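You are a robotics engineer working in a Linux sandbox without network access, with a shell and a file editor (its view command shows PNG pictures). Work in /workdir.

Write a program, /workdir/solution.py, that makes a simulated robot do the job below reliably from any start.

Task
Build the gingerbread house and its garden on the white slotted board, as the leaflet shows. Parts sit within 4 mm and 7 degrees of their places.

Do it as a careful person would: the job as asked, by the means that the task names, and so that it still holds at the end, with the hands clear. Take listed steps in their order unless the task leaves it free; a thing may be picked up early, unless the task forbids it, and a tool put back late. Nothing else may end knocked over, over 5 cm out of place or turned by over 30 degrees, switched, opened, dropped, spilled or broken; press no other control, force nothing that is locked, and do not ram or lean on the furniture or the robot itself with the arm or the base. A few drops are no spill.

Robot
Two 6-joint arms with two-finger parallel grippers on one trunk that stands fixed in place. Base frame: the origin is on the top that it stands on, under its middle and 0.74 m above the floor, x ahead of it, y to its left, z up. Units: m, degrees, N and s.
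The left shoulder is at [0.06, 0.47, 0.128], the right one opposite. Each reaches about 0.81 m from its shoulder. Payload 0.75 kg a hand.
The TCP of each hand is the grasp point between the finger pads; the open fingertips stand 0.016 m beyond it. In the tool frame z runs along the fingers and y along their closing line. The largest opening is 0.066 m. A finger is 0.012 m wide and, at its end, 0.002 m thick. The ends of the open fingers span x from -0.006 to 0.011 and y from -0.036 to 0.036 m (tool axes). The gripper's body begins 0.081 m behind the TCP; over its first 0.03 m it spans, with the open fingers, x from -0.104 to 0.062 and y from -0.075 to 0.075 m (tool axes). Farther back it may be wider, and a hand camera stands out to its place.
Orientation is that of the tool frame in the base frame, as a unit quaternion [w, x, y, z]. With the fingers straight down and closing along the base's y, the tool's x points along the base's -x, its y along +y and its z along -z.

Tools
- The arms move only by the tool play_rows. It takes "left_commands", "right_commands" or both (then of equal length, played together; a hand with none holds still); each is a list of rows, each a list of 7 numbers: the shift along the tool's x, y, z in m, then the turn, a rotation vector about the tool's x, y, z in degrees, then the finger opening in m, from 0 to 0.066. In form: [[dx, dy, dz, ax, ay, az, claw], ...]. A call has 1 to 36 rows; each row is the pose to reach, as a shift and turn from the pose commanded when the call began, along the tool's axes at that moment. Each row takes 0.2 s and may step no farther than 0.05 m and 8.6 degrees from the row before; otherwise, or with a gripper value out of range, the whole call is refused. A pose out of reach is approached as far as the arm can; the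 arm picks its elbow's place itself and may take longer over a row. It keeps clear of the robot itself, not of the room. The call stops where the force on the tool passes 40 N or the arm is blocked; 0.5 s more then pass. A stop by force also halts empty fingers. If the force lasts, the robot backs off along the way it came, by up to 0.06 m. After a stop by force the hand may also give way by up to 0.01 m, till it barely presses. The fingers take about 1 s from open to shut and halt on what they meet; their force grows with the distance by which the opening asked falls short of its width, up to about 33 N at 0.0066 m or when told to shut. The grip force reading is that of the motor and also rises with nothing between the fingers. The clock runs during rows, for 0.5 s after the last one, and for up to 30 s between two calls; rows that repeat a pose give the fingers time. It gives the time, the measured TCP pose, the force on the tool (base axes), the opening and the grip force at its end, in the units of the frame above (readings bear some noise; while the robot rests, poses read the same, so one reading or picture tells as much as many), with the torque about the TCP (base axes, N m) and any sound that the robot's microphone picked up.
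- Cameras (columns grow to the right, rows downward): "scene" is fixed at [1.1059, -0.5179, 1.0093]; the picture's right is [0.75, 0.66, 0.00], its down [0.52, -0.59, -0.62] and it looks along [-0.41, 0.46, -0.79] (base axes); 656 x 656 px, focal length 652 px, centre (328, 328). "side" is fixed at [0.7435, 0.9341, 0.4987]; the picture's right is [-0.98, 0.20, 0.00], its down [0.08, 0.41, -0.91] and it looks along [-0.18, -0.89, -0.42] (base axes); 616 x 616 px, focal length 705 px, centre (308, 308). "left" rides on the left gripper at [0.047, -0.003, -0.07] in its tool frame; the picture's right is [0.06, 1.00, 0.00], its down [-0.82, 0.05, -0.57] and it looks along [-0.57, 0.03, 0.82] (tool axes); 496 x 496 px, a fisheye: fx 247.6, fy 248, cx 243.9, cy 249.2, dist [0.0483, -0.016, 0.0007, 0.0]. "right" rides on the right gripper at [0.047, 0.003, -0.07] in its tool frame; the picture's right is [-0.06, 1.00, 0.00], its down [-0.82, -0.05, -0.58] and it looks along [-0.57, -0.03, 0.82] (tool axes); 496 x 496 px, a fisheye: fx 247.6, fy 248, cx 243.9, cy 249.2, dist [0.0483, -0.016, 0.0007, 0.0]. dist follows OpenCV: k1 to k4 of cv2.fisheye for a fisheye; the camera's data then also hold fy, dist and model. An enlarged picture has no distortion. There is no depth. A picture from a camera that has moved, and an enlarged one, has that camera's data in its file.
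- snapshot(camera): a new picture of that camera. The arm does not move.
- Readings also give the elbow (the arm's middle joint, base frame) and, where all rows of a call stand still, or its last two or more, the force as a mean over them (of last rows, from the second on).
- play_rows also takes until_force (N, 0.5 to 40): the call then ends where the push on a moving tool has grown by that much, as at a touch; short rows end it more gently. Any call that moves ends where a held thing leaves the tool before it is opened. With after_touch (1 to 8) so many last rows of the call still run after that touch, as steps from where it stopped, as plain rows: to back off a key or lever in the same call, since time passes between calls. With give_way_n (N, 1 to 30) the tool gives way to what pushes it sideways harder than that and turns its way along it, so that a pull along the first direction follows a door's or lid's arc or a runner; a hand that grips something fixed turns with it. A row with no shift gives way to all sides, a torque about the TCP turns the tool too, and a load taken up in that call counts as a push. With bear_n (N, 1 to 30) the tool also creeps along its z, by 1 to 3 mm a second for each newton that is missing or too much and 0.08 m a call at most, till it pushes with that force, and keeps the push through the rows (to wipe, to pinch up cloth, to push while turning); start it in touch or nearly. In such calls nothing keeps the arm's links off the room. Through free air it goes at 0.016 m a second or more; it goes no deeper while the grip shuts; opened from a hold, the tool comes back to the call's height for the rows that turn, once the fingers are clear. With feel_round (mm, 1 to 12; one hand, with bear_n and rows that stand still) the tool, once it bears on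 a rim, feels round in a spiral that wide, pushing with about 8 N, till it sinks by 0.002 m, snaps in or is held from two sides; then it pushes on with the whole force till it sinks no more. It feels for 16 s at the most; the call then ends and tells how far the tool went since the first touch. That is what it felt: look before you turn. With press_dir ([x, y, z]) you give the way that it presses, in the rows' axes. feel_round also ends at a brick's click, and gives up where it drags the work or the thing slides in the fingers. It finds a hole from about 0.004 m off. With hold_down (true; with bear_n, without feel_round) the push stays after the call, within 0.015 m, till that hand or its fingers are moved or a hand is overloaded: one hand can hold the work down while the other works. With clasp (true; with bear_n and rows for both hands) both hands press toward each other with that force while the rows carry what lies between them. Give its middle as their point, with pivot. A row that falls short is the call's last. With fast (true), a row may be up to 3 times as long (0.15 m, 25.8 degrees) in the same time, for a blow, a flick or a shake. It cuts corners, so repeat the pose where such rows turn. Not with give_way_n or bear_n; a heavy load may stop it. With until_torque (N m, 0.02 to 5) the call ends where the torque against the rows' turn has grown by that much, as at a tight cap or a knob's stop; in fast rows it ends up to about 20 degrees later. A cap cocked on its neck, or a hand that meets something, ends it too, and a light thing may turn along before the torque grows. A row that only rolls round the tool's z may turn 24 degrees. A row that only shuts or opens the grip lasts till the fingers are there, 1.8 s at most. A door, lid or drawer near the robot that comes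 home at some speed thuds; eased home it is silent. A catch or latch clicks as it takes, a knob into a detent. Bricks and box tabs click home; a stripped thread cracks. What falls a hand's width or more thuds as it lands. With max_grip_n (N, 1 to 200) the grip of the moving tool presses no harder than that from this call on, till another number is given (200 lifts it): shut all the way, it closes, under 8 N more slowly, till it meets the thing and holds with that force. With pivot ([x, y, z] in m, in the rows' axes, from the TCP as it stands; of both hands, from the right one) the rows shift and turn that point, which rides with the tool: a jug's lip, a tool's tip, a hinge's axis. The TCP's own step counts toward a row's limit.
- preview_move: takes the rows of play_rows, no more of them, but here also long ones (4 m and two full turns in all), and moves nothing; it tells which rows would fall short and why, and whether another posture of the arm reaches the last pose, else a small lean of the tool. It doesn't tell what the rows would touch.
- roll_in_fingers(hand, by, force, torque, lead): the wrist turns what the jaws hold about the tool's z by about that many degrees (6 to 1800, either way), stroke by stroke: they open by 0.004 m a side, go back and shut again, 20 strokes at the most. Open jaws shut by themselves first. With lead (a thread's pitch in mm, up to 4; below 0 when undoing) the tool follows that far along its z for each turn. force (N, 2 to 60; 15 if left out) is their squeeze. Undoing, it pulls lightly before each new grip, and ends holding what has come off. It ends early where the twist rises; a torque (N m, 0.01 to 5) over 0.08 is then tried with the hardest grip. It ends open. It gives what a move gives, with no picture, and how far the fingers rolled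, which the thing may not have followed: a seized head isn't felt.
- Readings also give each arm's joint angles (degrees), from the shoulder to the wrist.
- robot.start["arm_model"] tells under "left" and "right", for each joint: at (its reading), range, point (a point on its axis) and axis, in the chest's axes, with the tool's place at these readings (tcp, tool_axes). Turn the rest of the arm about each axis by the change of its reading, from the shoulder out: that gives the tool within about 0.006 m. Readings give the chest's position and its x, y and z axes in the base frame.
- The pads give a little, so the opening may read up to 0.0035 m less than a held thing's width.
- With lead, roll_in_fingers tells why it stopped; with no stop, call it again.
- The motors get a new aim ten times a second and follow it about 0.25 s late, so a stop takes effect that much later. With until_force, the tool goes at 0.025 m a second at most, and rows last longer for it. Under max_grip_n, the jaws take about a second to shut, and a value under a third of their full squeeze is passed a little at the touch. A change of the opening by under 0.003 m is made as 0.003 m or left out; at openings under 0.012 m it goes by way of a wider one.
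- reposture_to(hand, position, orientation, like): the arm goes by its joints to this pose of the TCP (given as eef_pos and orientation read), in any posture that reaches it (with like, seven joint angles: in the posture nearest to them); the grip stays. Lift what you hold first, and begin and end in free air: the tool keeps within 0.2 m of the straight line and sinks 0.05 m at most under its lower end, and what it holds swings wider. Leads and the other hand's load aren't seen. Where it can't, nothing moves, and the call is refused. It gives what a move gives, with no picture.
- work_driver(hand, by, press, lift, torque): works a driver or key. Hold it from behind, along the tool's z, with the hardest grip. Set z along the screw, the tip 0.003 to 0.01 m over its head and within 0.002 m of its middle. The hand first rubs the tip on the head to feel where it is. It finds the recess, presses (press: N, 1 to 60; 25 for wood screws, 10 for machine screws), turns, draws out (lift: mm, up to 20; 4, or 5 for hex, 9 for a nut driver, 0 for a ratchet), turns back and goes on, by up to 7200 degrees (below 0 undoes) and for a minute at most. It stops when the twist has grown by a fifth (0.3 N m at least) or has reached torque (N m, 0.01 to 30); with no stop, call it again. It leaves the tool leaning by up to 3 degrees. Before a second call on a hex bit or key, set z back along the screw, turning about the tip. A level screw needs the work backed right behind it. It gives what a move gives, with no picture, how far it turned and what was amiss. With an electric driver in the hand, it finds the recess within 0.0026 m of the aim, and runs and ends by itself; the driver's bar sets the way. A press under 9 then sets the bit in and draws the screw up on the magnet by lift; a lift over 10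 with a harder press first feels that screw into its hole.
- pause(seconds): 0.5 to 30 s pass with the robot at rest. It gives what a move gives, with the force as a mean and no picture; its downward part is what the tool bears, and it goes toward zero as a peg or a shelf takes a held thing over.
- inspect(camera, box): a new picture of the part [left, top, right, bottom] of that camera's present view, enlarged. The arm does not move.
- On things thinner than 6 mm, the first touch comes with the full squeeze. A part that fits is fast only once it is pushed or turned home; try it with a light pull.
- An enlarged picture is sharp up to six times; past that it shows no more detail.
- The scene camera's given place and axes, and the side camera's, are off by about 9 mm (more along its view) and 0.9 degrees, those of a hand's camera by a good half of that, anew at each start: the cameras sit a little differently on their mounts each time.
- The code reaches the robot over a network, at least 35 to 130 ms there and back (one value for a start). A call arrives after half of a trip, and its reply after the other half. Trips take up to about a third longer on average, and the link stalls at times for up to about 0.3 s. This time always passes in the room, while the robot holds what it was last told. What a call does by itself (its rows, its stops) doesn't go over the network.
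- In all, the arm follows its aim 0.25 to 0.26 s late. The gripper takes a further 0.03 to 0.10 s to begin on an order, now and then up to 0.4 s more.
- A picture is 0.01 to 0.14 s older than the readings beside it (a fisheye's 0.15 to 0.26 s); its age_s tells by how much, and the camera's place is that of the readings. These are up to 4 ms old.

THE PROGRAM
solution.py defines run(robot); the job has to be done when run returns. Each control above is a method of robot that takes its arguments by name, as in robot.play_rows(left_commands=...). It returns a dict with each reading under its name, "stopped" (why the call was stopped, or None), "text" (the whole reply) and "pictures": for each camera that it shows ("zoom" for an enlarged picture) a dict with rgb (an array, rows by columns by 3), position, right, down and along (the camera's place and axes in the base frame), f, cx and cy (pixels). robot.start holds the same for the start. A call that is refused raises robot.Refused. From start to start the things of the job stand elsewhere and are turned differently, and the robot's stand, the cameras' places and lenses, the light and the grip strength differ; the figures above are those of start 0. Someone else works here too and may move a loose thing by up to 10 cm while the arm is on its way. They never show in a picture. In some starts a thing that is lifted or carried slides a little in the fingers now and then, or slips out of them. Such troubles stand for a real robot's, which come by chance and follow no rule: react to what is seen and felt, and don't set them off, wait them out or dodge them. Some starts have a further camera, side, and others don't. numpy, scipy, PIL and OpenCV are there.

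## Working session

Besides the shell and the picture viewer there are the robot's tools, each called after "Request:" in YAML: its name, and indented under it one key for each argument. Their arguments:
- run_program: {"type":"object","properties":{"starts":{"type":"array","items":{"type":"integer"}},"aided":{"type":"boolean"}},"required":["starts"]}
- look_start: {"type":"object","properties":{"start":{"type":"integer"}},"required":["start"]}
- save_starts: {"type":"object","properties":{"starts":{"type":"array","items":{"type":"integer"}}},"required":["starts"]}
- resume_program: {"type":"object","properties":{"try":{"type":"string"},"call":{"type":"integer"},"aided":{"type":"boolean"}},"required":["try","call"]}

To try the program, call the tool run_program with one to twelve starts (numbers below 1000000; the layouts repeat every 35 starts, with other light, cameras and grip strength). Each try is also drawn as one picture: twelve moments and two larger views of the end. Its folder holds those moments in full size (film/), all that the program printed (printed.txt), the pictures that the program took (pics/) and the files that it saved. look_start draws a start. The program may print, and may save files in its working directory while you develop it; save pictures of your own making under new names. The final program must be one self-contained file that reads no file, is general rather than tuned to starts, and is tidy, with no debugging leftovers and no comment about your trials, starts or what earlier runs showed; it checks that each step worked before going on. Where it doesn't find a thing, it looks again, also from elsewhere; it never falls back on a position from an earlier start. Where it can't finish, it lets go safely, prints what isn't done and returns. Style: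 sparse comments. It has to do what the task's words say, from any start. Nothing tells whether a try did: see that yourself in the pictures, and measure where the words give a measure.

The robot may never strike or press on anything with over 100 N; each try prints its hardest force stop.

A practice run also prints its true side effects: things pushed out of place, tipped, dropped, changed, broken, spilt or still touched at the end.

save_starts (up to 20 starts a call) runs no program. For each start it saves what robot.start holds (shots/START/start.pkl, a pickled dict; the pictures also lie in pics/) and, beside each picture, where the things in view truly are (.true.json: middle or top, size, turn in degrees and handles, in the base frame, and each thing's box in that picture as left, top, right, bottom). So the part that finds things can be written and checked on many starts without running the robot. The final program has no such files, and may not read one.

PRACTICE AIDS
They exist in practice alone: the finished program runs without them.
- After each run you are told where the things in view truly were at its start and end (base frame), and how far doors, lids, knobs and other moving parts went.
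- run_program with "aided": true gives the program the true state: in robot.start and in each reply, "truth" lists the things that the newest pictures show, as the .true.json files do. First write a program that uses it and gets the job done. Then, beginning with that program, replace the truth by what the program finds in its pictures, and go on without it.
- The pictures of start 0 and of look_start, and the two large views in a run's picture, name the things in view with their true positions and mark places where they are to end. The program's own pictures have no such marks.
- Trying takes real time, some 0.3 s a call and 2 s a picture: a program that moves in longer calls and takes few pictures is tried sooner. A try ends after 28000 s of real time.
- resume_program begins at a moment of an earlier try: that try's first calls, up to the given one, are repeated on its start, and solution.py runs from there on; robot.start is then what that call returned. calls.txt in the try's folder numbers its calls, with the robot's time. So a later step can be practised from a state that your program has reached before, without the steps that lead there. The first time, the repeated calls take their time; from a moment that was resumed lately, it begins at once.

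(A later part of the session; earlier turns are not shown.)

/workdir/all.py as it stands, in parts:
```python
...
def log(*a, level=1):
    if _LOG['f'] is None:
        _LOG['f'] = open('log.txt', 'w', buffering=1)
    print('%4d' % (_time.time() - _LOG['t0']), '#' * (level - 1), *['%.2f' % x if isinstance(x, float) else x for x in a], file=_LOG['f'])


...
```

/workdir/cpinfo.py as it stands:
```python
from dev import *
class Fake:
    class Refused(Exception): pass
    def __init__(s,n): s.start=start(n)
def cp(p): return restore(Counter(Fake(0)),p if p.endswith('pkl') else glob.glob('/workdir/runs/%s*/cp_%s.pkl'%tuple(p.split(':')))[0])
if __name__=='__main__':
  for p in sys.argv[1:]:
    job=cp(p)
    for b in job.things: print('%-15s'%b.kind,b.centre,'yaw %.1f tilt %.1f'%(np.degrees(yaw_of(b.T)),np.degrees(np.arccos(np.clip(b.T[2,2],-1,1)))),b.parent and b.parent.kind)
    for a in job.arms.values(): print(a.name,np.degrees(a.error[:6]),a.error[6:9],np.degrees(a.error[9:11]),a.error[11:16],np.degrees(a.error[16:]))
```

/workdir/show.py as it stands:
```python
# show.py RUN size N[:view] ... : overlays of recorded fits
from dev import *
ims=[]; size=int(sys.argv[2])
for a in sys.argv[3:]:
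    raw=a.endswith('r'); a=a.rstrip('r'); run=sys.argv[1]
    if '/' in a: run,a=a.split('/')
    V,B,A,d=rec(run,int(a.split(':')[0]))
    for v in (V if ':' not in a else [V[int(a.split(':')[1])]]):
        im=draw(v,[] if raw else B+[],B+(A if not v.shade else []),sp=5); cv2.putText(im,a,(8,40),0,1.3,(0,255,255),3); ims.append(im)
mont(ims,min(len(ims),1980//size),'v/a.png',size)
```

```bash
cd /workdir
cat > lg.sh <<'E'
#!/bin/bash
# lg.sh RUN [regex] [from] [to]
awk -v a=${3:-0} -v b=${4:-999999} '$1+0>=a && $1+0<=b' /workdir/runs/$1/log.txt | grep -v -E '^ *[0-9]+ #' | grep -E "${2:-.}" | sed -E 's/ +/ /g; s/\[ /[/g; s/ \]/]/g; s/\. / /g; s/\.\]/]/g' | cut -c1-${W:-190}
E
chmod +x lg.sh; ./lg.sh 016_start11 'PUSH|FETCH|RESULT|TROUBLE|bench|pushed|edge|find|STOP'
```

```text
 51 find blue lollipop 1.40 [428.8 321.7 4.6 -1.1 -1.2 89.2]
 59 find red lollipop 1.19 [360.6 361 24 -115.6 41 82.7]
 65 find green lollipop 1.32 [358.9 230.2 21.4 116.1 34.6 -83.2]
 85 find roof 1.32 [588.9 -239.1 14.6 0.1 0.3 57]
 91 find roof 1.20 [597.2 -414 14.9 -0.4 0 -67.9]
 96 find chimney 1.14 [492.2 -381.8 13.1 -1.9 1.4 -62.5]
 109 bench right 2.70 [428.6 -210 0 0 0 89.9]
 133 bench left 3.73 [438.2 190 0 0 0 89.9]
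 133 PUSH garden rack [453.7 321.4 -0 0 0 -0.6] to [465 473.2 0 0 0 -0.2] 1.14 ('left', array([-11., -120]), array([0., -15., 0]), array([17.59, 151.25]))
 158 at edge [-0.18 -1.98 7.88] [1.2, -3.9, 14.4]
 166 pushed [17.59 151.25] [17.39 138.24 10.7] [3.6, -11.5, 7.3]
 187 find red lollipop 1.23 [363.7 359 19.2 -110.5 37.5 88.6]
 190 find green lollipop 1.34 [343.1 253.6 5 90.8 34.8 -92.8]
 199 PUSH garden rack [471.7 450.7 0 0 0 -0.4] to [465 473.2 0 0 0 -0.2] 0.44 ('left', array([44., -120]), array([-23.5, -0 , 178.5]), array([-5.91, 22.75]))
 210 at edge [0.21 0 0.05] [1.8, -0.4, 2.7]
 216 pushed [-5.91 22.75] [-8.19 24.9 -0.34] [9.6, -8.1, -2.6]
 235 find red lollipop 1.12 [364 359.6 18.1 -111.4 36.3 89.9]
 240 PUSH house rack [470.9 -315.9 0 0 0 -0.3] to [465 -513.2 0 0 0 -0.1] 1.33 ('right', array([0., 140]), array([17.9, -14.9, -2.4]), array([-1.07, -197.46]))
 252 at edge [-2.07 3.22 2.42] [-1.4, 2.6, 7.2]
 265 pushed [-1.07 -197.46] [-2.83 -188.72 2.42] [5.5, 12.6, -1.1]
 275 PUSH board [522.7 -0 0 0 0 89.9] to [428.6 -210 0 0 0 89.9] 1.13 ('left', array([135., -60]), array([17.6, -29.8, -4.7]), array([-47 , -104.99]))
 293 at edge [3.21 2.55 11.73] [-15.8, 11.0, 10.5]
 300 pushed [-47 -104.99] [-25.99 -88.66 13.04] [-5.6, 15.1, 6.6]
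 308 PUSH board [486.7 -84.9 0 0 0 86.2] to [428.6 -210 0 0 0 89.9] 2.78 ('left', array([135., -50]), array([-44.9, -26.5, 167.4]), array([-64.42, -121.97]))
 324 at edge [-0.1 0.46 0.96] [-7.7, 6.8, 1.1]
 335 pushed [-64.42 -121.97] [-59.81 -118.49 0.48] [-8.3, 18.0, 1.3]
 344 PUSH board [474.5 -207.3 0 0 0 80.2] to [428.6 -210 0 0 0 89.9] 2.66 ('right', array([67.5, -100]), array([-2.4, 25.6, 86.3]), array([-51.53, 11.74]))
 366 at edge [2.29 -1.55 2.27] [-6.6, -4.2, 2.7]
 371 pushed [-51.53 11.74] [-48.95 9.04 5.41] [15.7, 4.8, -0.3]
 378 FETCH wall 0.00 [0 0 51] tilt 0.00
 442 RESULT wall [-0.1 -1.8 -1 -1.2 0 0] 0.95
 442 FETCH wall 0.00 [0 0 51] tilt 0.00
 503 RESULT wall [-0.2 -0.9 -0.7 -0.9 0.1 -0] 0.95
 504 FETCH gable 0.02 [0 0 52] tilt 0.00
 564 RESULT gable [-0.5 -0.9 -0.9 -0.2 0.8 -0.1] 0.89
 565 FETCH gable 0.02 [0 0 52] tilt 0.00
 616 RESULT gable [-0.2 -0.5 -1.1 -0.1 0.5 0.2] 0.91
 618 FETCH door 4.26 [0 1.5 42] tilt 18.00
 692 RESULT door [0 -1.7 1.5 1 0.2 0.6] 0.64
 693 FETCH roof 2.35 [0 0 15] tilt 20.00
 743 RESULT roof [2.2 -0.8 -1.2 2 -0.3 -0.1] 0.88
 744 FETCH roof 1.31 [0 0 15] tilt 0.00
 789 RESULT roof [0.2 -1.5 -1.1 1.3 0.5 0.2] 0.86
 790 FETCH ridge 1.58 [18 0 36] tilt 0.00
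 835 RESULT ridge [-1.4 -1.5 -5.2 -2.8 1.6 -0.2] 0.83
 835 FETCH chimney 0.39 [0 0 21] tilt 0.00
 892 RESULT chimney [-2.6 -0.1 4.6 -0 -0.2 -0.7] 0.93
 900 FETCH green lollipop 2.79 [0 0 51] tilt 70.00
 975 RESULT green lollipop [2 -0.3 0.2 0.1 0.2 0.2] 0.89
 976 PUSH board [430.8 -207 0 0 0 86.3] to [438.2 190 0 0 0 89.9] 0.98 ('right', array([-135., -10]), array([11.8, -11.8, -89.4]), array([2.47, 198.5]))
 989 at edge [-0.19 -0.52 -1.04] [-0.3, -0.2, 2.6]
1003 pushed [2.47 198.5] [7.43 192.29 -0.66] [-7.8, -13.4, -0.1]
1011 PUSH board [429.2 -15.4 0 0 0 90.4] to [438.2 190 0 0 0 89.9] 1.69 ('right', array([-135., 10]), array([-46.6, -0 , 173.9]), array([9.35, 205.37]))
1024 at edge [1.99 -3.99 0.03] [-6.5, -7.4, 4.1]
1044 pushed [9.35 205.37] [27.81 193.34 1.21] [-6.9, -18.3, 0.9]
1054 PUSH board [406.8 176.8 0 0 0 101.4] to [438.2 190 0 0 0 89.9] 3.52 ('left', array([81., 100]), array([0., -15., 0]), array([33.08, 20.99]))
1077 STOPPED t: 654.8
1077 TROUBLE slide Interrupted('stopped in row 7 (left hand): the force on the tool passed its limit at 55 N (the readings are from after the stop); the commanded pose is now the measured on
1102 find green lollipop 1.45 [443.2 546.3 5.1 -0.4 -0.6 92]
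1106 PUSH board [406.9 176.6 0 0 0 101.4] to [438.2 190 0 0 0 89.9] 3.51 ('left', array([81., 100]), array([0., -15., 0]), array([33.07, 20.98]))
1119 STOPPED t: 684.4
1119 TROUBLE slide Interrupted('stopped in row 7 (left hand): the force on the tool passed its limit at 57 N (the readings are from after the stop); the commanded pose is now the measured on
1155 find chimney 1.03 [378.5 151.8 121.2 6.3 1.3 -167.4]
1164 PUSH board [407.2 176.7 0 0 0 101.4] to [438.2 190 0 0 0 89.9] 3.53 ('left', array([81., 100]), array([0., -15., 0]), array([32.71, 20.76]))
1177 STOPPED t: 721.9
1177 TROUBLE slide Interrupted('stopped in row 7 (left hand): the force on the tool passed its limit at 57 N (the readings are from after the stop); the commanded pose is now the measured on
1199 PUSH board [407 176.5 0 0 0 101.4] to [438.2 190 0 0 0 89.9] 3.52 ('left', array([81., 100]), array([0., -15., 0]), array([32.93, 20.9]))
1214 STOPPED t: 739.4
1214 TROUBLE slide Interrupted('stopped in row 7 (left hand): the force on the tool passed its limit at 60 N (the readings are from after the stop); the commanded pose is now the measured on
1236 PUSH board [407.1 176.5 0 0 0 101.4] to [438.2 190 0 0 0 89.9] 3.53 ('left', array([81., 100]), array([0., -15., 0]), array([32.89, 20.87]))
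1257 STOPPED t: 757.2
1257 TROUBLE slide Interrupted('stopped in row 7 (left hand): the force on the tool passed its limit at 58 N (the readings are from after the stop); the commanded pose is now the measured on
1272 PUSH board [407.2 176.4 0 0 0 101.4] to [438.2 190 0 0 0 89.9] 3.54 ('left', array([81., 100]), array([0., -15., 0]), array([32.86, 20.85]))
1285 STOPPED t: 774.2
1285 TROUBLE slide Interrupted('stopped in row 6 (left hand): the force on the tool passed its limit at 58 N (the readings are from after the stop); the commanded pose is now the measured on
 self.persist(self.slide, board, self.benches[left], 12)
```

View /workdir/runs/016_start11/film.png

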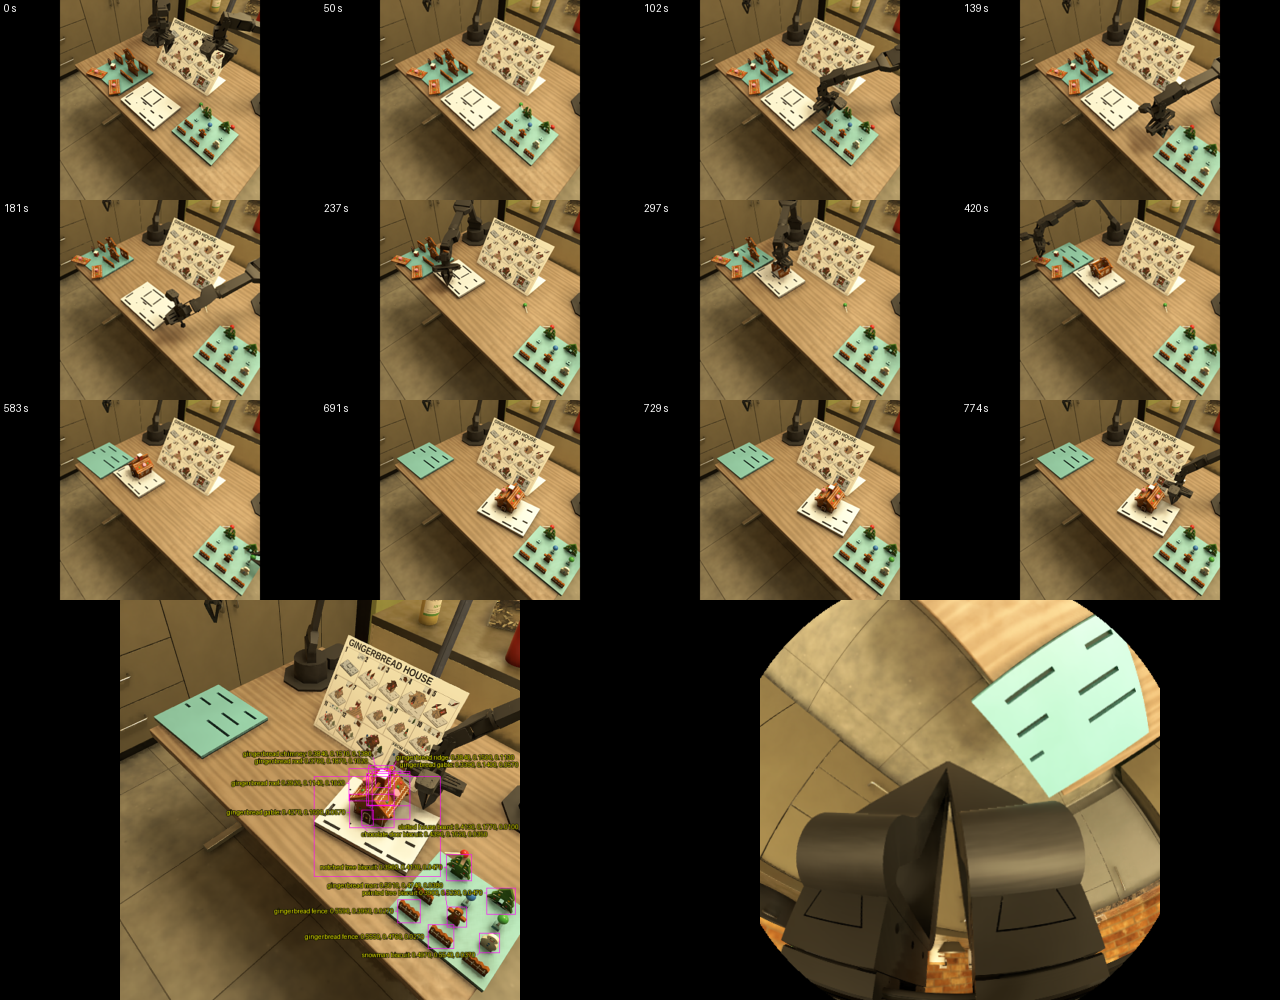

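```bash
cd /workdir && a=$(grep 'FETCH ridge' runs/016_start12/log.txt | head -1 | awk '{print $1}'); ./lg.sh 016_start12 . $a $((a+260)) | grep -v CHECK | head -40; echo; ./lg.sh 016_start12 'RESULT|edge|pushed' | head -20;  echo; ./lg.sh 016_start5 'RESULT|edge|pushed|TROUB' | head -24
```

```text
 939 FETCH ridge 1.58 [18 0 36] tilt 0.00
 949 observe h share 0.86 625 | ridge 0.86/90 [0.1 -0.4 -0.1 0.1 -0 -0.3] rec 62
 953 gripped 6.80 33.00 [-0.3 0.2 0.3 0.1 0 0.1]
 971 observe hs share 0.72 1387 | ridge 0.70/339 [-1.4 -0.3 -3.6 0.4 0.5 -0.2] rec 63
 975 above [0.12 -0.45 26.83] [-0.2 -0.1 0.1]
 978 touched [0.03 0.46 19.06] [0.2, 0.8, 1.7]
 982 pressed [0.23 0.65 -3.92] [0.0, 0.7, 3.1]
 990 observe h share 0.81 733 | ridge 0.88/117 [0.2 -0.8 -0.4 -1.2 1.6 -0.2] rec 64
 991 RESULT ridge [0.4 -0 -4.8 -1.3 1.5 -0.2] 0.88
 991 FETCH chimney 0.39 [0 0 21] tilt 0.00
1002 observe h share 0.95 474 | chimney 0.82/79 [0.3 -1 3.7 -3.9 -3.8 0.7] rec 65
1006 gripped 22.00 33.40 [0.2 -0.5 0.9 0.1 0.2 0.1]
1032 observe hs share 0.71 1484 wider 1 3 | chimney 0.52/174 [-0.5 -0.6 -3.9 -0.9 1.9 0.7] rec 66
1040 above [-0.34 -0.45 16.14] [-0.1 0.1 0.1]
1044 touched [-0.81 0.22 6.69] [2.0, 2.6, 6.6]
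1048 pressed [-2.64 -0.86 5.01] [3.2, 2.8, 13.3]
1056 wiggled [-2.47 -1.59 5.23] [-5.6, -6.3, 9.0]
1068 observe hs share 0.73 1433 wider 1 2 | chimney 0.54/175 [0.4 -0.2 0.4 -0.2 -0.5 -0.5] rec 67
1073 above [0.65 0.8 14.72] [0.3 -0 -0]
1077 touched [0.09 0.39 6.96] [2.0, 2.3, 5.2]
1081 pressed [-1.96 -0.66 5.17] [2.3, 1.6, 14.7]
1088 wiggled [-2.52 -1.05 5.19] [-6.2, -5.6, 10.7]
1102 observe hs share 0.73 1427 wider 1 3 | chimney 0.53/173 [0 -0 -0.3 0.2 0 -0.3] rec 68
1109 above [0.54 0.09 14.97] [-0.1 -0 0.2]
1112 touched [-0.48 -0.87 6.21] [5.3, 4.1, 7.9]
1115 pressed [-2 -1.37 5.03] [1.9, 0.1, 15.7]
1122 wiggled [-2.26 -1.57 5.14] [-4.3, -6.2, 10.0]
1137 observe hs share 0.73 1453 wider 1 2 | chimney 0.55/171 [0 -0.1 0.2 0 -0.1 -0.3] rec 69
1142 above [0.17 -0.46 15.74] [-0.1 -0.1 0.2]
1145 touched [0.29 -0.85 7.18] [1.3, 1.6, 4.8]
1149 pressed [-2.03 -1.27 5.09] [2.7, 1.7, 15.8]
1155 wiggled [-3.09 -1.61 5.19] [-5.6, -6.2, 10.4]
1167 observe hs share 0.73 1463 | chimney 0.57/171 [0.1 0.1 0.2 0.1 -0.2 -0.1] rec 70
1170 above [-0.68 -0.82 17.11] [-0.2 -0.2 -0.2]
1173 touched [-0.74 -0.56 7.36] [2.7, 2.2, 5.2]
1178 pressed [-2.85 -0.79 5.87] [3.3, 2.3, 15.2]
1186 wiggled [-2.99 -1.32 5.89] [-4.3, -6.4, 11.0]
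1193 TROUBLE step Interrupted('the chimney does not go in') call 353

 198 RESULT blue lollipop [2.9 -1.8 -2 1.6 -1.1 0] 0.89
 339 at edge [-0.85 -0.42 -0.31] [1.3, -1.1, 2.9]
 353 pushed [-64.69 169.22] [-67.89 169.32 -0.93] [7.0, -6.9, -2.2]
 397 at edge [0.46 1.2 -0.41] [-11.1, -1.2, 1.2]
 403 pushed [-45.8 -1.85] [-47.57 -2.97 0.16] [12.3, 1.3, -1.7]
 432 at edge [0.18 1.23 1.58] [-7.9, -7.5, 1.1]
 445 pushed [-48.77 -181.97] [-54.06 -176.95 1.11] [7.0, 10.0, -2.9]
 466 at edge [-0.47 2.23 -0.74] [-10.8, 1.1, 0.6]
 472 pushed [-24.89 -13.3] [-24.7 -11.82 2.96] [17.2, 2.0, -1.8]
 493 at edge [-0.73 0.99 -3.86] [-3.4, 0.1, 1.7]
 499 pushed [-12.55 -2.27] [-16.27 -5.01 -2.43] [20.2, 0.1, -3.0]
 524 at edge [0.14 0.25 0.2] [-7.8, 3.7, 1.5]
 537 pushed [-85.06 -191.78] [-82.19 -188.07 -0.28] [-5.9, 13.8, 0.9]
 566 at edge [0.1 -0.82 1.05] [-8.1, -5.8, 0.5]
 569 pushed [-32.53 2.85] [-29.65 -1.74 4.13] [16.6, 5.0, -0.2]
 630 RESULT wall [-0.6 -0.4 -0.4 -0.3 0.5 -0] 0.95
 687 RESULT wall [-1.3 -0.5 -0.2 -0.9 1.1 0.1] 0.93
 741 RESULT gable [-0.1 -0.7 -0.6 -0.2 0.6 -0.3] 0.88
 787 RESULT gable [0.2 0 -0.8 0.1 -0.1 -0.2] 0.92
 847 RESULT door [2.5 -4.5 -1.3 -8.4 -3.2 0.1] 0.75

 166 at edge [-0.87 -1.66 1.1] [0.6, -1.1, 3.0]
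 178 pushed [-25.74 195.56] [-27.92 195.85 -0.97] [6.1, -7.4, -3.1]
 217 at edge [-0.19 1.06 1.54] [-10.8, -0.5, 1.5]
 222 pushed [-12.25 -3.55] [-15.08 -3.57 1.26] [14.4, 4.0, -2.8]
 295 at edge [-1.38 0.78 4.63] [0.9, 3.4, 11.2]
 306 pushed [-18.75 -198.29] [-21.62 -190.41 3.39] [5.1, 11.2, -1.1]
 331 at edge [0.3 0.7 2.26] [-10.5, 0.1, 2.4]
 336 pushed [-15.94 -12.17] [-15.77 -14.55 3.69] [16.7, 0.8, -1.4]
 355 at edge [-0.19 1.6 6.42] [-1.0, 1.4, 11.7]
 360 pushed [1.84 -12.62] [0.46 -3.94 6.52] [8.7, 11.1, -0.1]
 375 at edge [-0.04 2.16 5.74] [-0.6, 2.0, 9.9]
 380 pushed [1.82 -12.62] [0.45 -3.6 5.91] [8.1, 12.3, 0.5]
 397 at edge [-0.29 1.81 5.69] [2.2, 3.6, 11.4]
 401 pushed [1.81 -12.62] [0.72 -3.55 5.97] [8.9, 11.5, -0.2]
 416 at edge [-0.22 1.8 5.71] [0.2, 2.5, 11.0]
 420 pushed [1.78 -12.63] [0.3 -3.63 5.81] [8.7, 10.6, -1.2]
 437 at edge [-0.19 1.58 5.86] [3.0, 3.4, 11.8]
 441 pushed [1.75 -12.63] [0.3 -3.72 5.98] [8.3, 11.1, -0.6]
 469 at edge [0.37 1.97 0.36] [-12.1, 4.1, 1.6]
 482 pushed [-81.63 -199.38] [-71.43 -190.43 0.09] [-7.0, 12.9, 1.1]
 518 at edge [3.03 -0.44 5.79] [-6.7, -5.5, 3.6]
 523 pushed [-38.37 -6.97] [-34.4 -12.44 6.7] [13.6, 4.0, -1.1]
 586 RESULT wall [-0.5 -1 -1.1 -0.5 0.7 -0] 0.93
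 646 RESULT wall [-0.4 -0.7 -0.8 -0.9 -0.5 0] 0.95
```

```bash
cd /workdir && W=150 ./lg.sh 016_start2 'FETCH|RESULT|TROUBLE|audit|PUSH|detour' | head -75
```

```text
 142 PUSH garden rack [533.2 280.4 0 0 0 -0.7] to [470.1 438.2 0 0 0 -0.2] 2.98 ('left', array([55., -120]), array([-0 , 28.2, 177.8]), array([-67.29,
 224 PUSH house rack [521.3 -330.4 0 0 0 1.7] to [465 -498.2 0 0 0 0.5] 3.22 ('right', array([40.5, 140]), array([17.9, -14.9, -2.4]), array([-49.76, 
 286 PUSH house rack [484.7 -492.7 0 0 0 5.3] to [465 -498.2 0 0 0 0.5] 2.46 ('right', array([135., -42]), array([-11.8, 11.8, -89.4]), array([-19.83,
 338 PUSH board [490.2 -26.9 0 0 0 93] to [445 -190 0 0 0 93.1] 2.62 ('left', array([135., -40]), array([0., -45., 0]), array([-43.67, -163.48]))
 378 FETCH wall 0.00 [0 0 51] tilt 0.00
 439 RESULT wall [0.4 -0.3 -1 -0.7 0.4 0.1] 0.93
 439 FETCH wall 0.04 [0 0 51] tilt 0.00
 502 RESULT wall [0.1 -0.3 -0.6 -0.3 0.2 -0.1] 0.95
 502 FETCH gable 0.02 [0 0 52] tilt 0.00
 564 RESULT gable [-0.8 -0.9 -0.4 -0.3 0.9 -0.1] 0.87
 564 FETCH gable 0.02 [0 0 52] tilt 0.00
 624 RESULT gable [0.3 0.2 -0.5 0.1 -0.5 -0.1] 0.91
 625 FETCH door 4.09 [0 1.5 38] tilt 18.00
 731 RESULT door [-0.3 -0.5 -1.1 0.1 0.7 0.4] 0.89
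 733 FETCH roof 2.31 [0 -0 15] tilt 20.00
 777 RESULT roof [-5.2 1.1 -0.1 -0.2 -0 0.1] 0.91
 778 FETCH roof 1.58 [0 -0 15] tilt 10.00
 824 RESULT roof [2.4 1.7 -0.5 -1.3 0.5 -0.6] 0.81
 824 FETCH ridge 1.58 [18 0 36] tilt 0.00
 873 RESULT ridge [-1.3 -1.8 -4.4 -1.9 2.2 -0.1] 0.86
 874 FETCH chimney 0.39 [0 0 21] tilt 0.00
 945 RESULT chimney [-2.6 -0.9 3.9 -0.5 -0.5 0.3] 0.84
 955 FETCH blue lollipop 2.52 [0 0 51] tilt 60.00
1042 RESULT blue lollipop [1.5 0.3 -1.5 0.4 -0.1 -0.3] 0.83
1043 FETCH red lollipop 2.29 [0 0 51] tilt 40.00
1225 TROUBLE slide Interrupted('the red lollipop does not go in') call 331
1364 RESULT red lollipop [5.6 1.3 -2.6 -0.3 -5.9 -0.1] 0.92
1364 PUSH board [453.3 -189.8 0 0 0 93.4] to [430 150 0 0 0 93.1] 0.32 ('right', array([-135., 0]), array([0., -15., 0]), array([-10.12, 170]))
1401 PUSH board [439.1 -28.1 0 0 0 96.9] to [430 150 0 0 0 93.1] 0.83 ('right', array([-135., 10]), array([23.5, -23.5, -87.8]), array([-21.37, 177.07
1436 PUSH board [426.2 142.8 0 0 0 96.8] to [430 150 0 0 0 93.1] 1.83 ('right', array([-135., 70]), array([23.5, -23.5, -87.8]), array([-1.52, 12.66])
1472 FETCH notched tree 0.28 [0 0 42.5] tilt 0.00
1540 RESULT notched tree [-0.8 -0.3 0.7 0.1 0.8 -0.2] 0.89
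1542 FETCH pointed tree 2.67 [18 0 36] tilt 10.00
1622 RESULT pointed tree [-0 -0.7 -1.1 -0.3 -0.1 -1.8] 0.83
1622 FETCH snowman 0.04 [0 0 48] tilt 0.00
1695 RESULT snowman [1.8 -0.3 -2.4 0.1 -0.2 -0.9] 0.81
1696 FETCH man 1.01 [6 0 45.2] tilt 20.00
1777 RESULT man [0.1 -0.4 -0.9 0.1 -0.2 -1] 0.91
1779 FETCH blue lollipop 0.51 [0 -0 51] tilt 0.00
2035 TROUBLE step Interrupted('the blue lollipop does not go in') call 517
2063 audit chimney 0.34 80
2323 TROUBLE step Interrupted('the blue lollipop does not go in') call 573
2610 RESULT blue lollipop [-2.3 -0.7 -0.4 -0.3 0.4 0.2] 0.00
2612 FETCH red lollipop 1.57 [-0 0 51] tilt 30.00
2898 RESULT red lollipop [13.7 23 -4.8 -2.8 -0 -4.5] 0.46
2898 FETCH green lollipop 5.44 [0 0 51] tilt 60.00
2916 TROUBLE step Missing(<<run_path>.Body object at 0x7f21ae766ad0>) green lollipop call 692
2926 audit gable 0.31 26
2926 audit gable 0.24 80
2926 audit ridge 0.30 131
2926 audit blue lollipop 0.20 56
2926 audit red lollipop 0.14 106
2926 audit roof 0.33 250
2926 audit chimney 0.12 80
3523 FETCH green lollipop 1.41 [0 0 51] tilt 50.00
3730 TROUBLE step Interrupted('the green lollipop does not go in') call 806
3749 audit wall 0.28 85
3749 audit wall 0.30 99
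4177 TROUBLE step Interrupted('the green lollipop is held wrongly for its place') call 853
4184 audit roof 0.33 190
4815 TROUBLE step Interrupted('the green lollipop is held wrongly for its place') call 911
5420 TROUBLE step Interrupted('the green lollipop is held wrongly for its place') call 969
5427 audit gable 0.08 154
5788 TROUBLE step Interrupted('the green lollipop is held wrongly for its place') call 1015
```

```bash
cd /workdir && W=170 ./lg.sh 016_start2 . 1779 1960 | grep -v CHECK | head -30; echo;  W=170 ./lg.sh 016_start2 . 2540 2900 | grep -v -E 'CHECK|circled' | head -50
```

```text
1779 FETCH blue lollipop 0.51 [0 -0 51] tilt 0.00
1794 observe h share 0.85 633 | blue lollipop 0.92/36 [-1.3 -0.3 -1.9 0.4 -1.7 -0] rec 91
1800 gripped 17.50 27.20 [1.3 -0.1 2.2 -0.2 0 -0.2]
1827 observe hs share 0.79 791 wider 1 3 | blue lollipop 0.38/106 [6.3 3.3 2.7 2.5 -4.9 0] rec 92
1838 above [-0.34 1.22 15.97] [0.1 0.2 -0.2]
1843 above [1.35 2.08 14.72] [0.3 -0.3 0.2]
1846 above [-2.15 0.1 16.17] [0 0.1 0]
1852 touched [-2.36 -0.99 12.67] [3.2, -4.9, 10.6]
1865 circled [-0.52 -0.38 12.48] [-5.7, 10.1, 4.9]
1881 observe hs share 0.78 820 wider 1 3 | blue lollipop 0.50/108 [1 0.3 1.3 0 -1.6 0] rec 93
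1889 above [-0.3 0.73 17.29] [0.1 -0.1 0.1]
1893 touched [-0.65 -1.64 13.28] [1.8, -3.7, 10.9]
1906 circled [-1.55 0.38 13.47] [-7.5, 10.2, 5.6]
1921 observe hs share 0.79 805 wider 5 3 | blue lollipop 0.54/108 [0.9 -0.5 -0.7 -1.8 -1.9 0] rec 94
1931 above [0.12 -0.93 16.43] [-0.2 0.1 -0.2]
1936 touched [-0.05 -1.41 13.83] [0.7, -0.3, 7.7]
1948 circled [-1.59 -1.55 13.8] [-7.2, 10.0, 5.5]

2566 observe hs share 0.60 605 wider 1 3 | blue lollipop 0.51/96 [-1.8 -1.3 -0.2 -1.2 1.2 0.1] rec 113
2581 above [-0.55 1.11 17.44] [0.2 0.2 -0.3]
2586 above [-0.24 0.61 16.15] [0 -0.1 -0.2]
2589 touched [-0.75 1.77 7.76] [0.3, -1.2, 3.1]
2592 pressed [-2.25 -0.78 2.94] [1.4, -1.7, 7.7]
2600 wiggled [-2.76 -0.96 -0.45] [-6.7, 4.1, 5.9]
2610 observe h share 0.44 326 wider 1 3 | blue lollipop 0.00/15 [0 -0 0 0 0 0] rec 114
2610 RESULT blue lollipop [-2.3 -0.7 -0.4 -0.3 0.4 0.2] 0.00
2612 FETCH red lollipop 1.57 [-0 0 51] tilt 30.00
2628 observe h share 0.86 328 | red lollipop 0.89/50 [-5.2 -2.9 1.5 -1.4 6.4 0.1] rec 115
2632 gripped 18.60 26.90 [-0.1 -0.1 1.1 -0 0 -0]
2652 observe hs share 0.68 1300 wider 5 3 | red lollipop 0.52/121 [-2.6 -6.2 1.9 -5.3 0.9 -0.6] rec 116
2660 above [-0.52 1.02 17.95] [0.1 -0.3 0.1]
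2664 touched [1.97 0.03 13.26] [3.7, -1.8, 6.5]
2687 observe hs share 0.71 1334 wider 20 3 | red lollipop 0.61/107 [4.8 -20.1 5.7 -22.8 -7.7 -4.7] rec 117
2704 above [-4.38 8.88 21.95] [0.7 -0.4 0.6]
2707 above [-3.92 8.21 21.24] [0.6 -0.4 0.7]
2711 above [-4.91 6.93 21.25] [0.5 0.1 0.6]
2714 touched [-2.11 8.64 15.57] [5.3, 1.3, 7.0]
2742 observe hs share 0.72 1314 wider 1 3 | red lollipop 0.42/103 [1.6 -2.7 -0.3 -3.1 -1.5 -0.7] rec 118
2755 above [-4.71 6.99 20.27] [0.8 0 0.5]
2759 above [-2.16 6.11 19.56] [0.3 -0.2 0.6]
2762 above [-3.37 5.18 18.78] [0.6 -0.1 0.2]
2765 touched [-1.44 6.78 13.16] [6.5, 0.4, 5.5]
2789 observe hs share 0.74 1340 wider 1 3 | red lollipop 0.40/101 [1.2 -1.4 -0.2 -1.4 -1.1 0.1] rec 119
2803 above [-1.44 0.51 18.57] [0.3 0 -0.3]
2807 above [-0.11 -0.37 17.38] [-0.1 -0.1 0.1]
2811 touched [0.89 -0.03 11.38] [3.0, 2.5, 6.0]
2829 pressed [2.09 1.57 4.43] [-0.2, 5.7, 9.7]
2838 wiggled [3.88 3.52 4.71] [9.4, -4.2, 6.5]
2852 observe hs share 0.70 1341 wider 1 3 | red lollipop 0.42/109 [2.3 -1.6 -4.4 -0.9 -0.5 -0.1] rec 120
2865 above [0.89 -2.03 15.82] [-0.3 0.1 0.1]
2871 above [0.42 -2.99 13.74] [-0.3 0.3 -0.5]
2878 above [2.55 -2.54 18.18] [-0.3 -0.1 -0.6]
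2884 touched [2.02 -0.58 9.85] [3.1, -1.1, 5.1]
2888 pressed [2 2.59 0.84] [4.9, 1.4, 6.3]
2898 observe h share 0.61 489 wider 20 3 | red lollipop 0.46/32 [11.8 21 -5.9 -3.3 0.2 -4.4] rec 121
2898 RESULT red lollipop [13.7 23 -4.8 -2.8 -0 -4.5] 0.46
2898 FETCH green lollipop 5.44 [0 0 51] tilt 60.00
```

```bash
cd /workdir && python show.py 016_start2 660 92:0 92:1 116:0 116:1 117:0 016_start12/66:0 016_start12/66:1 113:1 114
```

```text
(no output)
```

View /workdir/v/a.png

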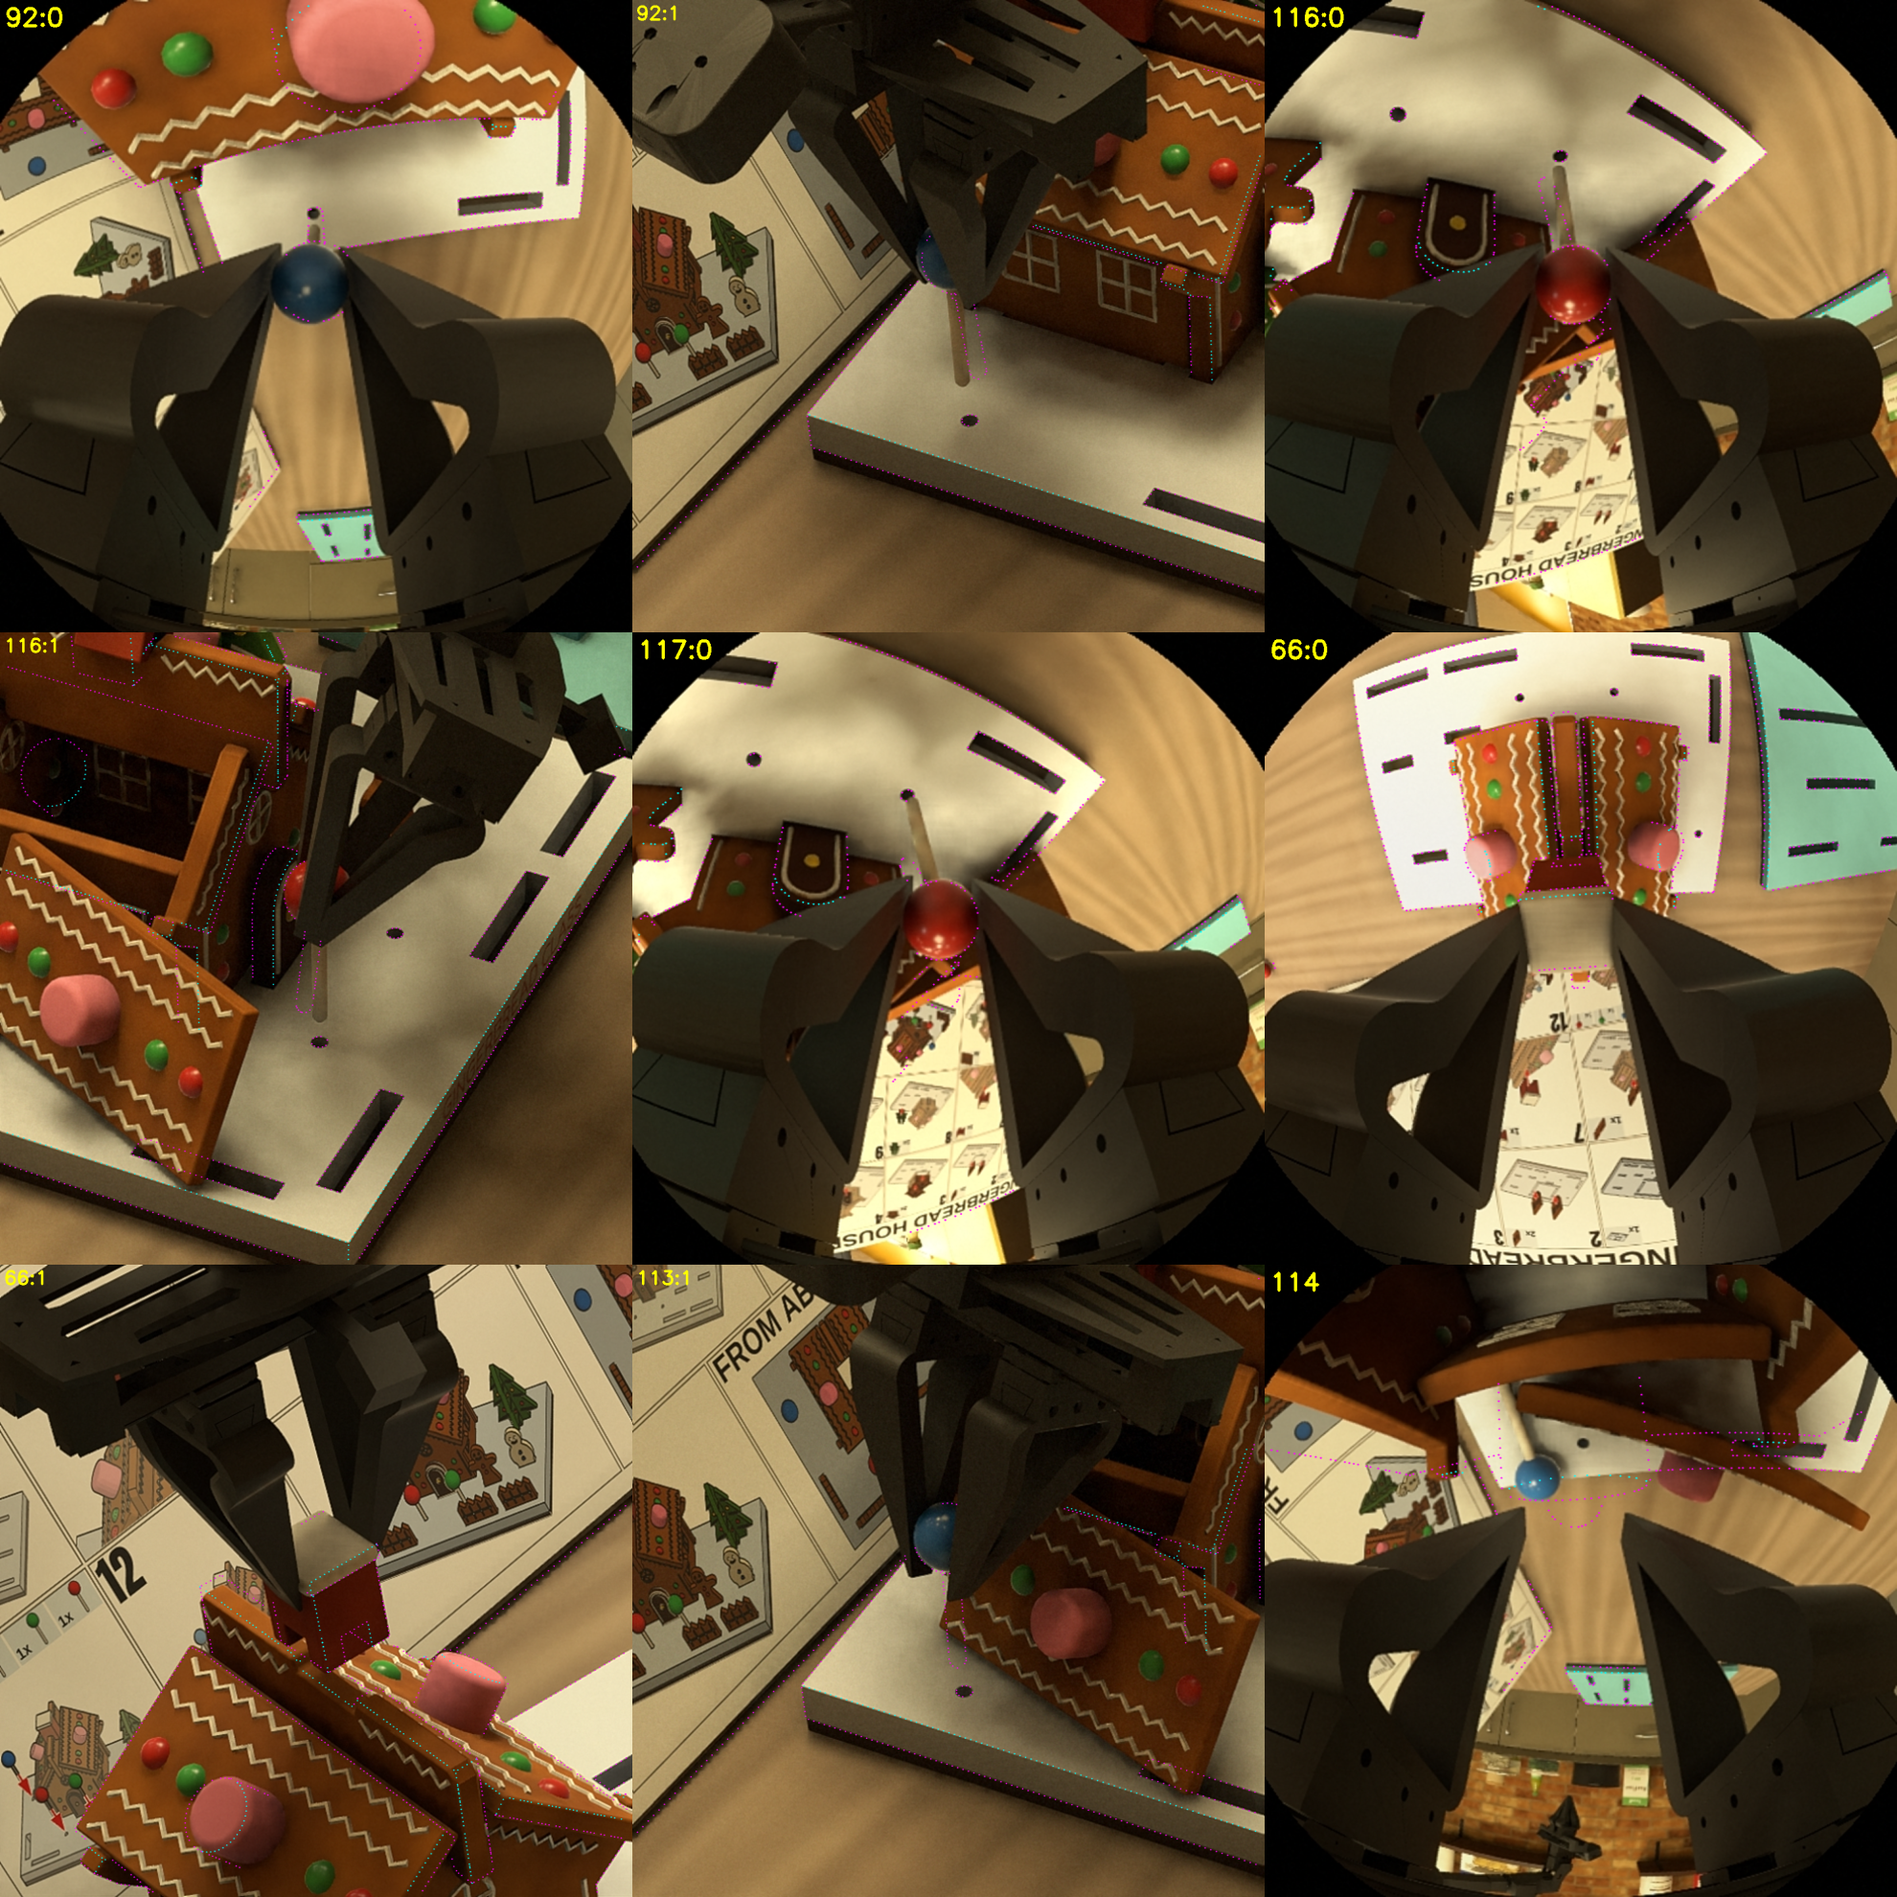

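```bash
cd /workdir && for r in "016_start2 955 1364" "016_start11 900 976" "016_start12 130 199"; do W=130 ./lg.sh $(echo $r | cut -d' ' -f1) . $(echo $r | cut -d' ' -f2-) | grep -v -E 'CHECK|PUSH' | sed 's/observe.*lollipop/obs/' ; echo; done
```

```text
 955 FETCH blue lollipop 2.52 [0 0 51] tilt 60.00
 963 obs 0.79/49 [4.3 1.5 -2 1.6 -3.9 -0] rec 57
 968 gripped 19.60 26.70 [-0.5 -1.7 -2.5 0.6 -0.2 0.1]
 989 obs 0.82/46 [2.2 0.3 1.4 -1.6 -3.6 0.4] rec 58
 996 above [0.22 -0.59 18.31] [0.1 0 0.1]
1000 touched [2.32 -1.6 17.32] [-0.4, -1.0, 9.8]
1010 circled [3.35 -1.8 17.38] [-6.9, 5.6, 10.2]
1020 obs 0.76/55 [-4.3 0.4 0.4 0.4 4.6 0.1] rec 59
1026 above [-0.11 -0.41 19.8] [0.2 -0 -0]
1029 touched [0.79 0.5 11.04] [-0.3, 2.2, 2.1]
1033 pressed [0.75 0.64 -1.27] [-0.1, -0.3, 6.6]
1042 obs 0.83/43 [0.6 -0.3 -0.2 0.4 0.2 0] rec 60
1042 RESULT blue lollipop [1.5 0.3 -1.5 0.4 -0.1 -0.3] 0.83
1043 FETCH red lollipop 2.29 [0 0 51] tilt 40.00
1053 obs 0.73/41 [-0.8 -0.6 -3.8 0.9 0.6 0] rec 61
1058 gripped 19.20 26.60 [0 -2.2 -2.8 0.4 -0.4 0.2]
1080 obs 0.91/29 [-0.6 1.6 0 0.1 0.1 0.3] rec 62
1085 above [0.12 0.28 20.39] [0 -0.1 -0.1]
1088 touched [0.12 -0.15 15.64] [2.6, -3.1, 10.3]
1097 circled [1.29 -0.6 15.67] [-8.2, 1.5, 10.1]
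1107 obs 0.91/29 [-0.1 0.2 0.5 0 -0.1 0] rec 63
1110 above [0.77 1.37 18.09] [0.3 -0.1 0.1]
1113 above [-0.42 -1.07 18.87] [-0.2 0.1 -0.2]
1116 touched [0.03 -0.8 16.33] [-0.3, 0.2, 9.9]
1125 circled [0.06 -1.2 16.05] [-8.8, 1.4, 10.8]
1138 obs 0.91/29 [0.1 0 0 -0 -0.1 0] rec 64
1141 above [0.29 -0.25 21.01] [0 0.2 -0.1]
1145 touched [-0.18 -0.49 16.13] [-4.7, -0.9, 11.6]
1154 circled [0.56 -0.49 16.09] [-8.6, 1.2, 9.7]
1163 obs 0.91/29 [0.2 -0 0 -0 -0.3 -0] rec 65
1168 above [-1.39 -0.21 20.68] [-0.2 -0.1 0.2]
1170 above [-0.6 0.49 20.77] [0.1 -0.1 0.1]
1173 touched [-0.42 -0.19 16.25] [0.2, -3.2, 10.8]
1184 circled [0.73 -0.21 16.31] [-8.1, 0.2, 10.1]
1199 obs 0.90/28 [0.3 0 0 -0 -0.4 0] rec 66
1204 above [-0.19 -0.22 19.84] [0.1 0.1 0.2]
1208 touched [-0.49 -0.6 16.31] [-0.9, -0.1, 9.5]
1219 circled [1.2 0.11 16.41] [-7.8, 1.3, 9.7]
1225 TROUBLE slide Interrupted('the red lollipop does not go in') call 331
1241 observe s share 0.71 953 rec 67
1250 observe ssss share 0.84 4097 rec 68
1272 obs 0.90/28 [0.2 -0 -0.4 -0 -0.2 -0] rec 69
1276 above [-0.76 -0.27 19.78] [-0.2 0.1 -0.1]
1279 touched [-0.84 -0.65 15.78] [1.1, -3.6, 10.5]
1290 circled [0.07 0.11 15.65] [-9.2, 1.2, 10.4]
1301 obs 0.90/28 [0.2 0 0.1 -0 -0.3 0] rec 70
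1305 above [-1.02 -0.98 19.18] [-0.1 0.1 -0.3]
1308 above [-0.27 0.91 18.99] [0.1 -0 -0.1]
1312 touched [0.07 0.68 15.72] [-0.6, -3.0, 9.4]
1322 circled [0.14 0.48 15.64] [-8.3, 0.0, 10.9]
1333 obs 0.90/28 [0.4 -0 0 -0 -0.4 -0] rec 71
1337 above [-0.65 0.61 20.33] [0.1 -0 -0.1]
1341 touched [-0.46 0.79 14.71] [-0.9, -2.6, 7.7]
1351 circled [-0.68 1.11 9.67] [-7.6, 1.8, 0.0]
1355 pressed [-0.67 1.18 -1.45] [-0.8, -0.6, 4.0]
1364 obs 0.92/33 [6.2 0.1 -1.1 0.2 -5.8 0.1] rec 72
1364 RESULT red lollipop [5.6 1.3 -2.6 -0.3 -5.9 -0.1] 0.92

 900 FETCH green lollipop 2.79 [0 0 51] tilt 70.00
 909 obs 0.96/77 [2.4 0.1 0.7 0.6 0.2 -5.6] rec 54
 913 gripped 18.70 32.60 [0.2 6 -7.6 -1.7 -0.9 -0.3]
 938 obs 0.61/160 [-1.3 -3.2 0.2 -5.9 
 948 above [-0.85 -1.24 18.44] [0 -0 -0.1]
 951 above [0.56 -0.85 19.27] [-0.1 -0.2 0]
 955 touched [2.47 0.14 17.92] [-3.6, -0.3, 12.2]
 965 circled [0.03 -0.4 8.12] [6.6, 4.1, -3.1]
 968 pressed [0.1 -0.21 -1.01] [-0.9, -0.6, 6.6]
 975 obs 0.89/52 [1.9 0 1 0.2 0.6 0] rec 56
 975 RESULT green lollipop [2 -0.3 0.2 0.1 0.2 0.2] 0.89

 149 obs 0.89/51 [1.8 -0.6 -1.7 0.2 -2 0.1] rec 9
 153 gripped 18.40 33.00 [1 -0.1 -0.3 0.1 -0.2 -0.2]
 177 observe hs share 0.82 1638 | garden rack 0.73/299 [2.1 0.8 0 0 0 -0.1] | camera 0.00/0 [-2.8 -0.3 0.4 0 0.1 0.1] | tool 0.00/
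 183 above [-0.98 -0.62 21.03] [-0.4 -0 0.1]
 185 touched [0.18 -0.28 11.63] [0.4, 0.0, 2.4]
 190 pressed [1.3 -0.34 -0.7] [-2.8, 1.3, 7.4]
 198 obs 0.89/42 [1.4 -1.5 -1.3 1.7 -0.7 0] rec 11
 198 RESULT blue lollipop [2.9 -1.8 -2 1.6 -1.1 0] 0.89
```

```bash
cd /workdir && python show.py 016_start2 660 63:0 63:1 61 58:0 58:1 72 016_start11/54 016_start11/55:0 016_start11/55:1
```

```text
(no output)
```

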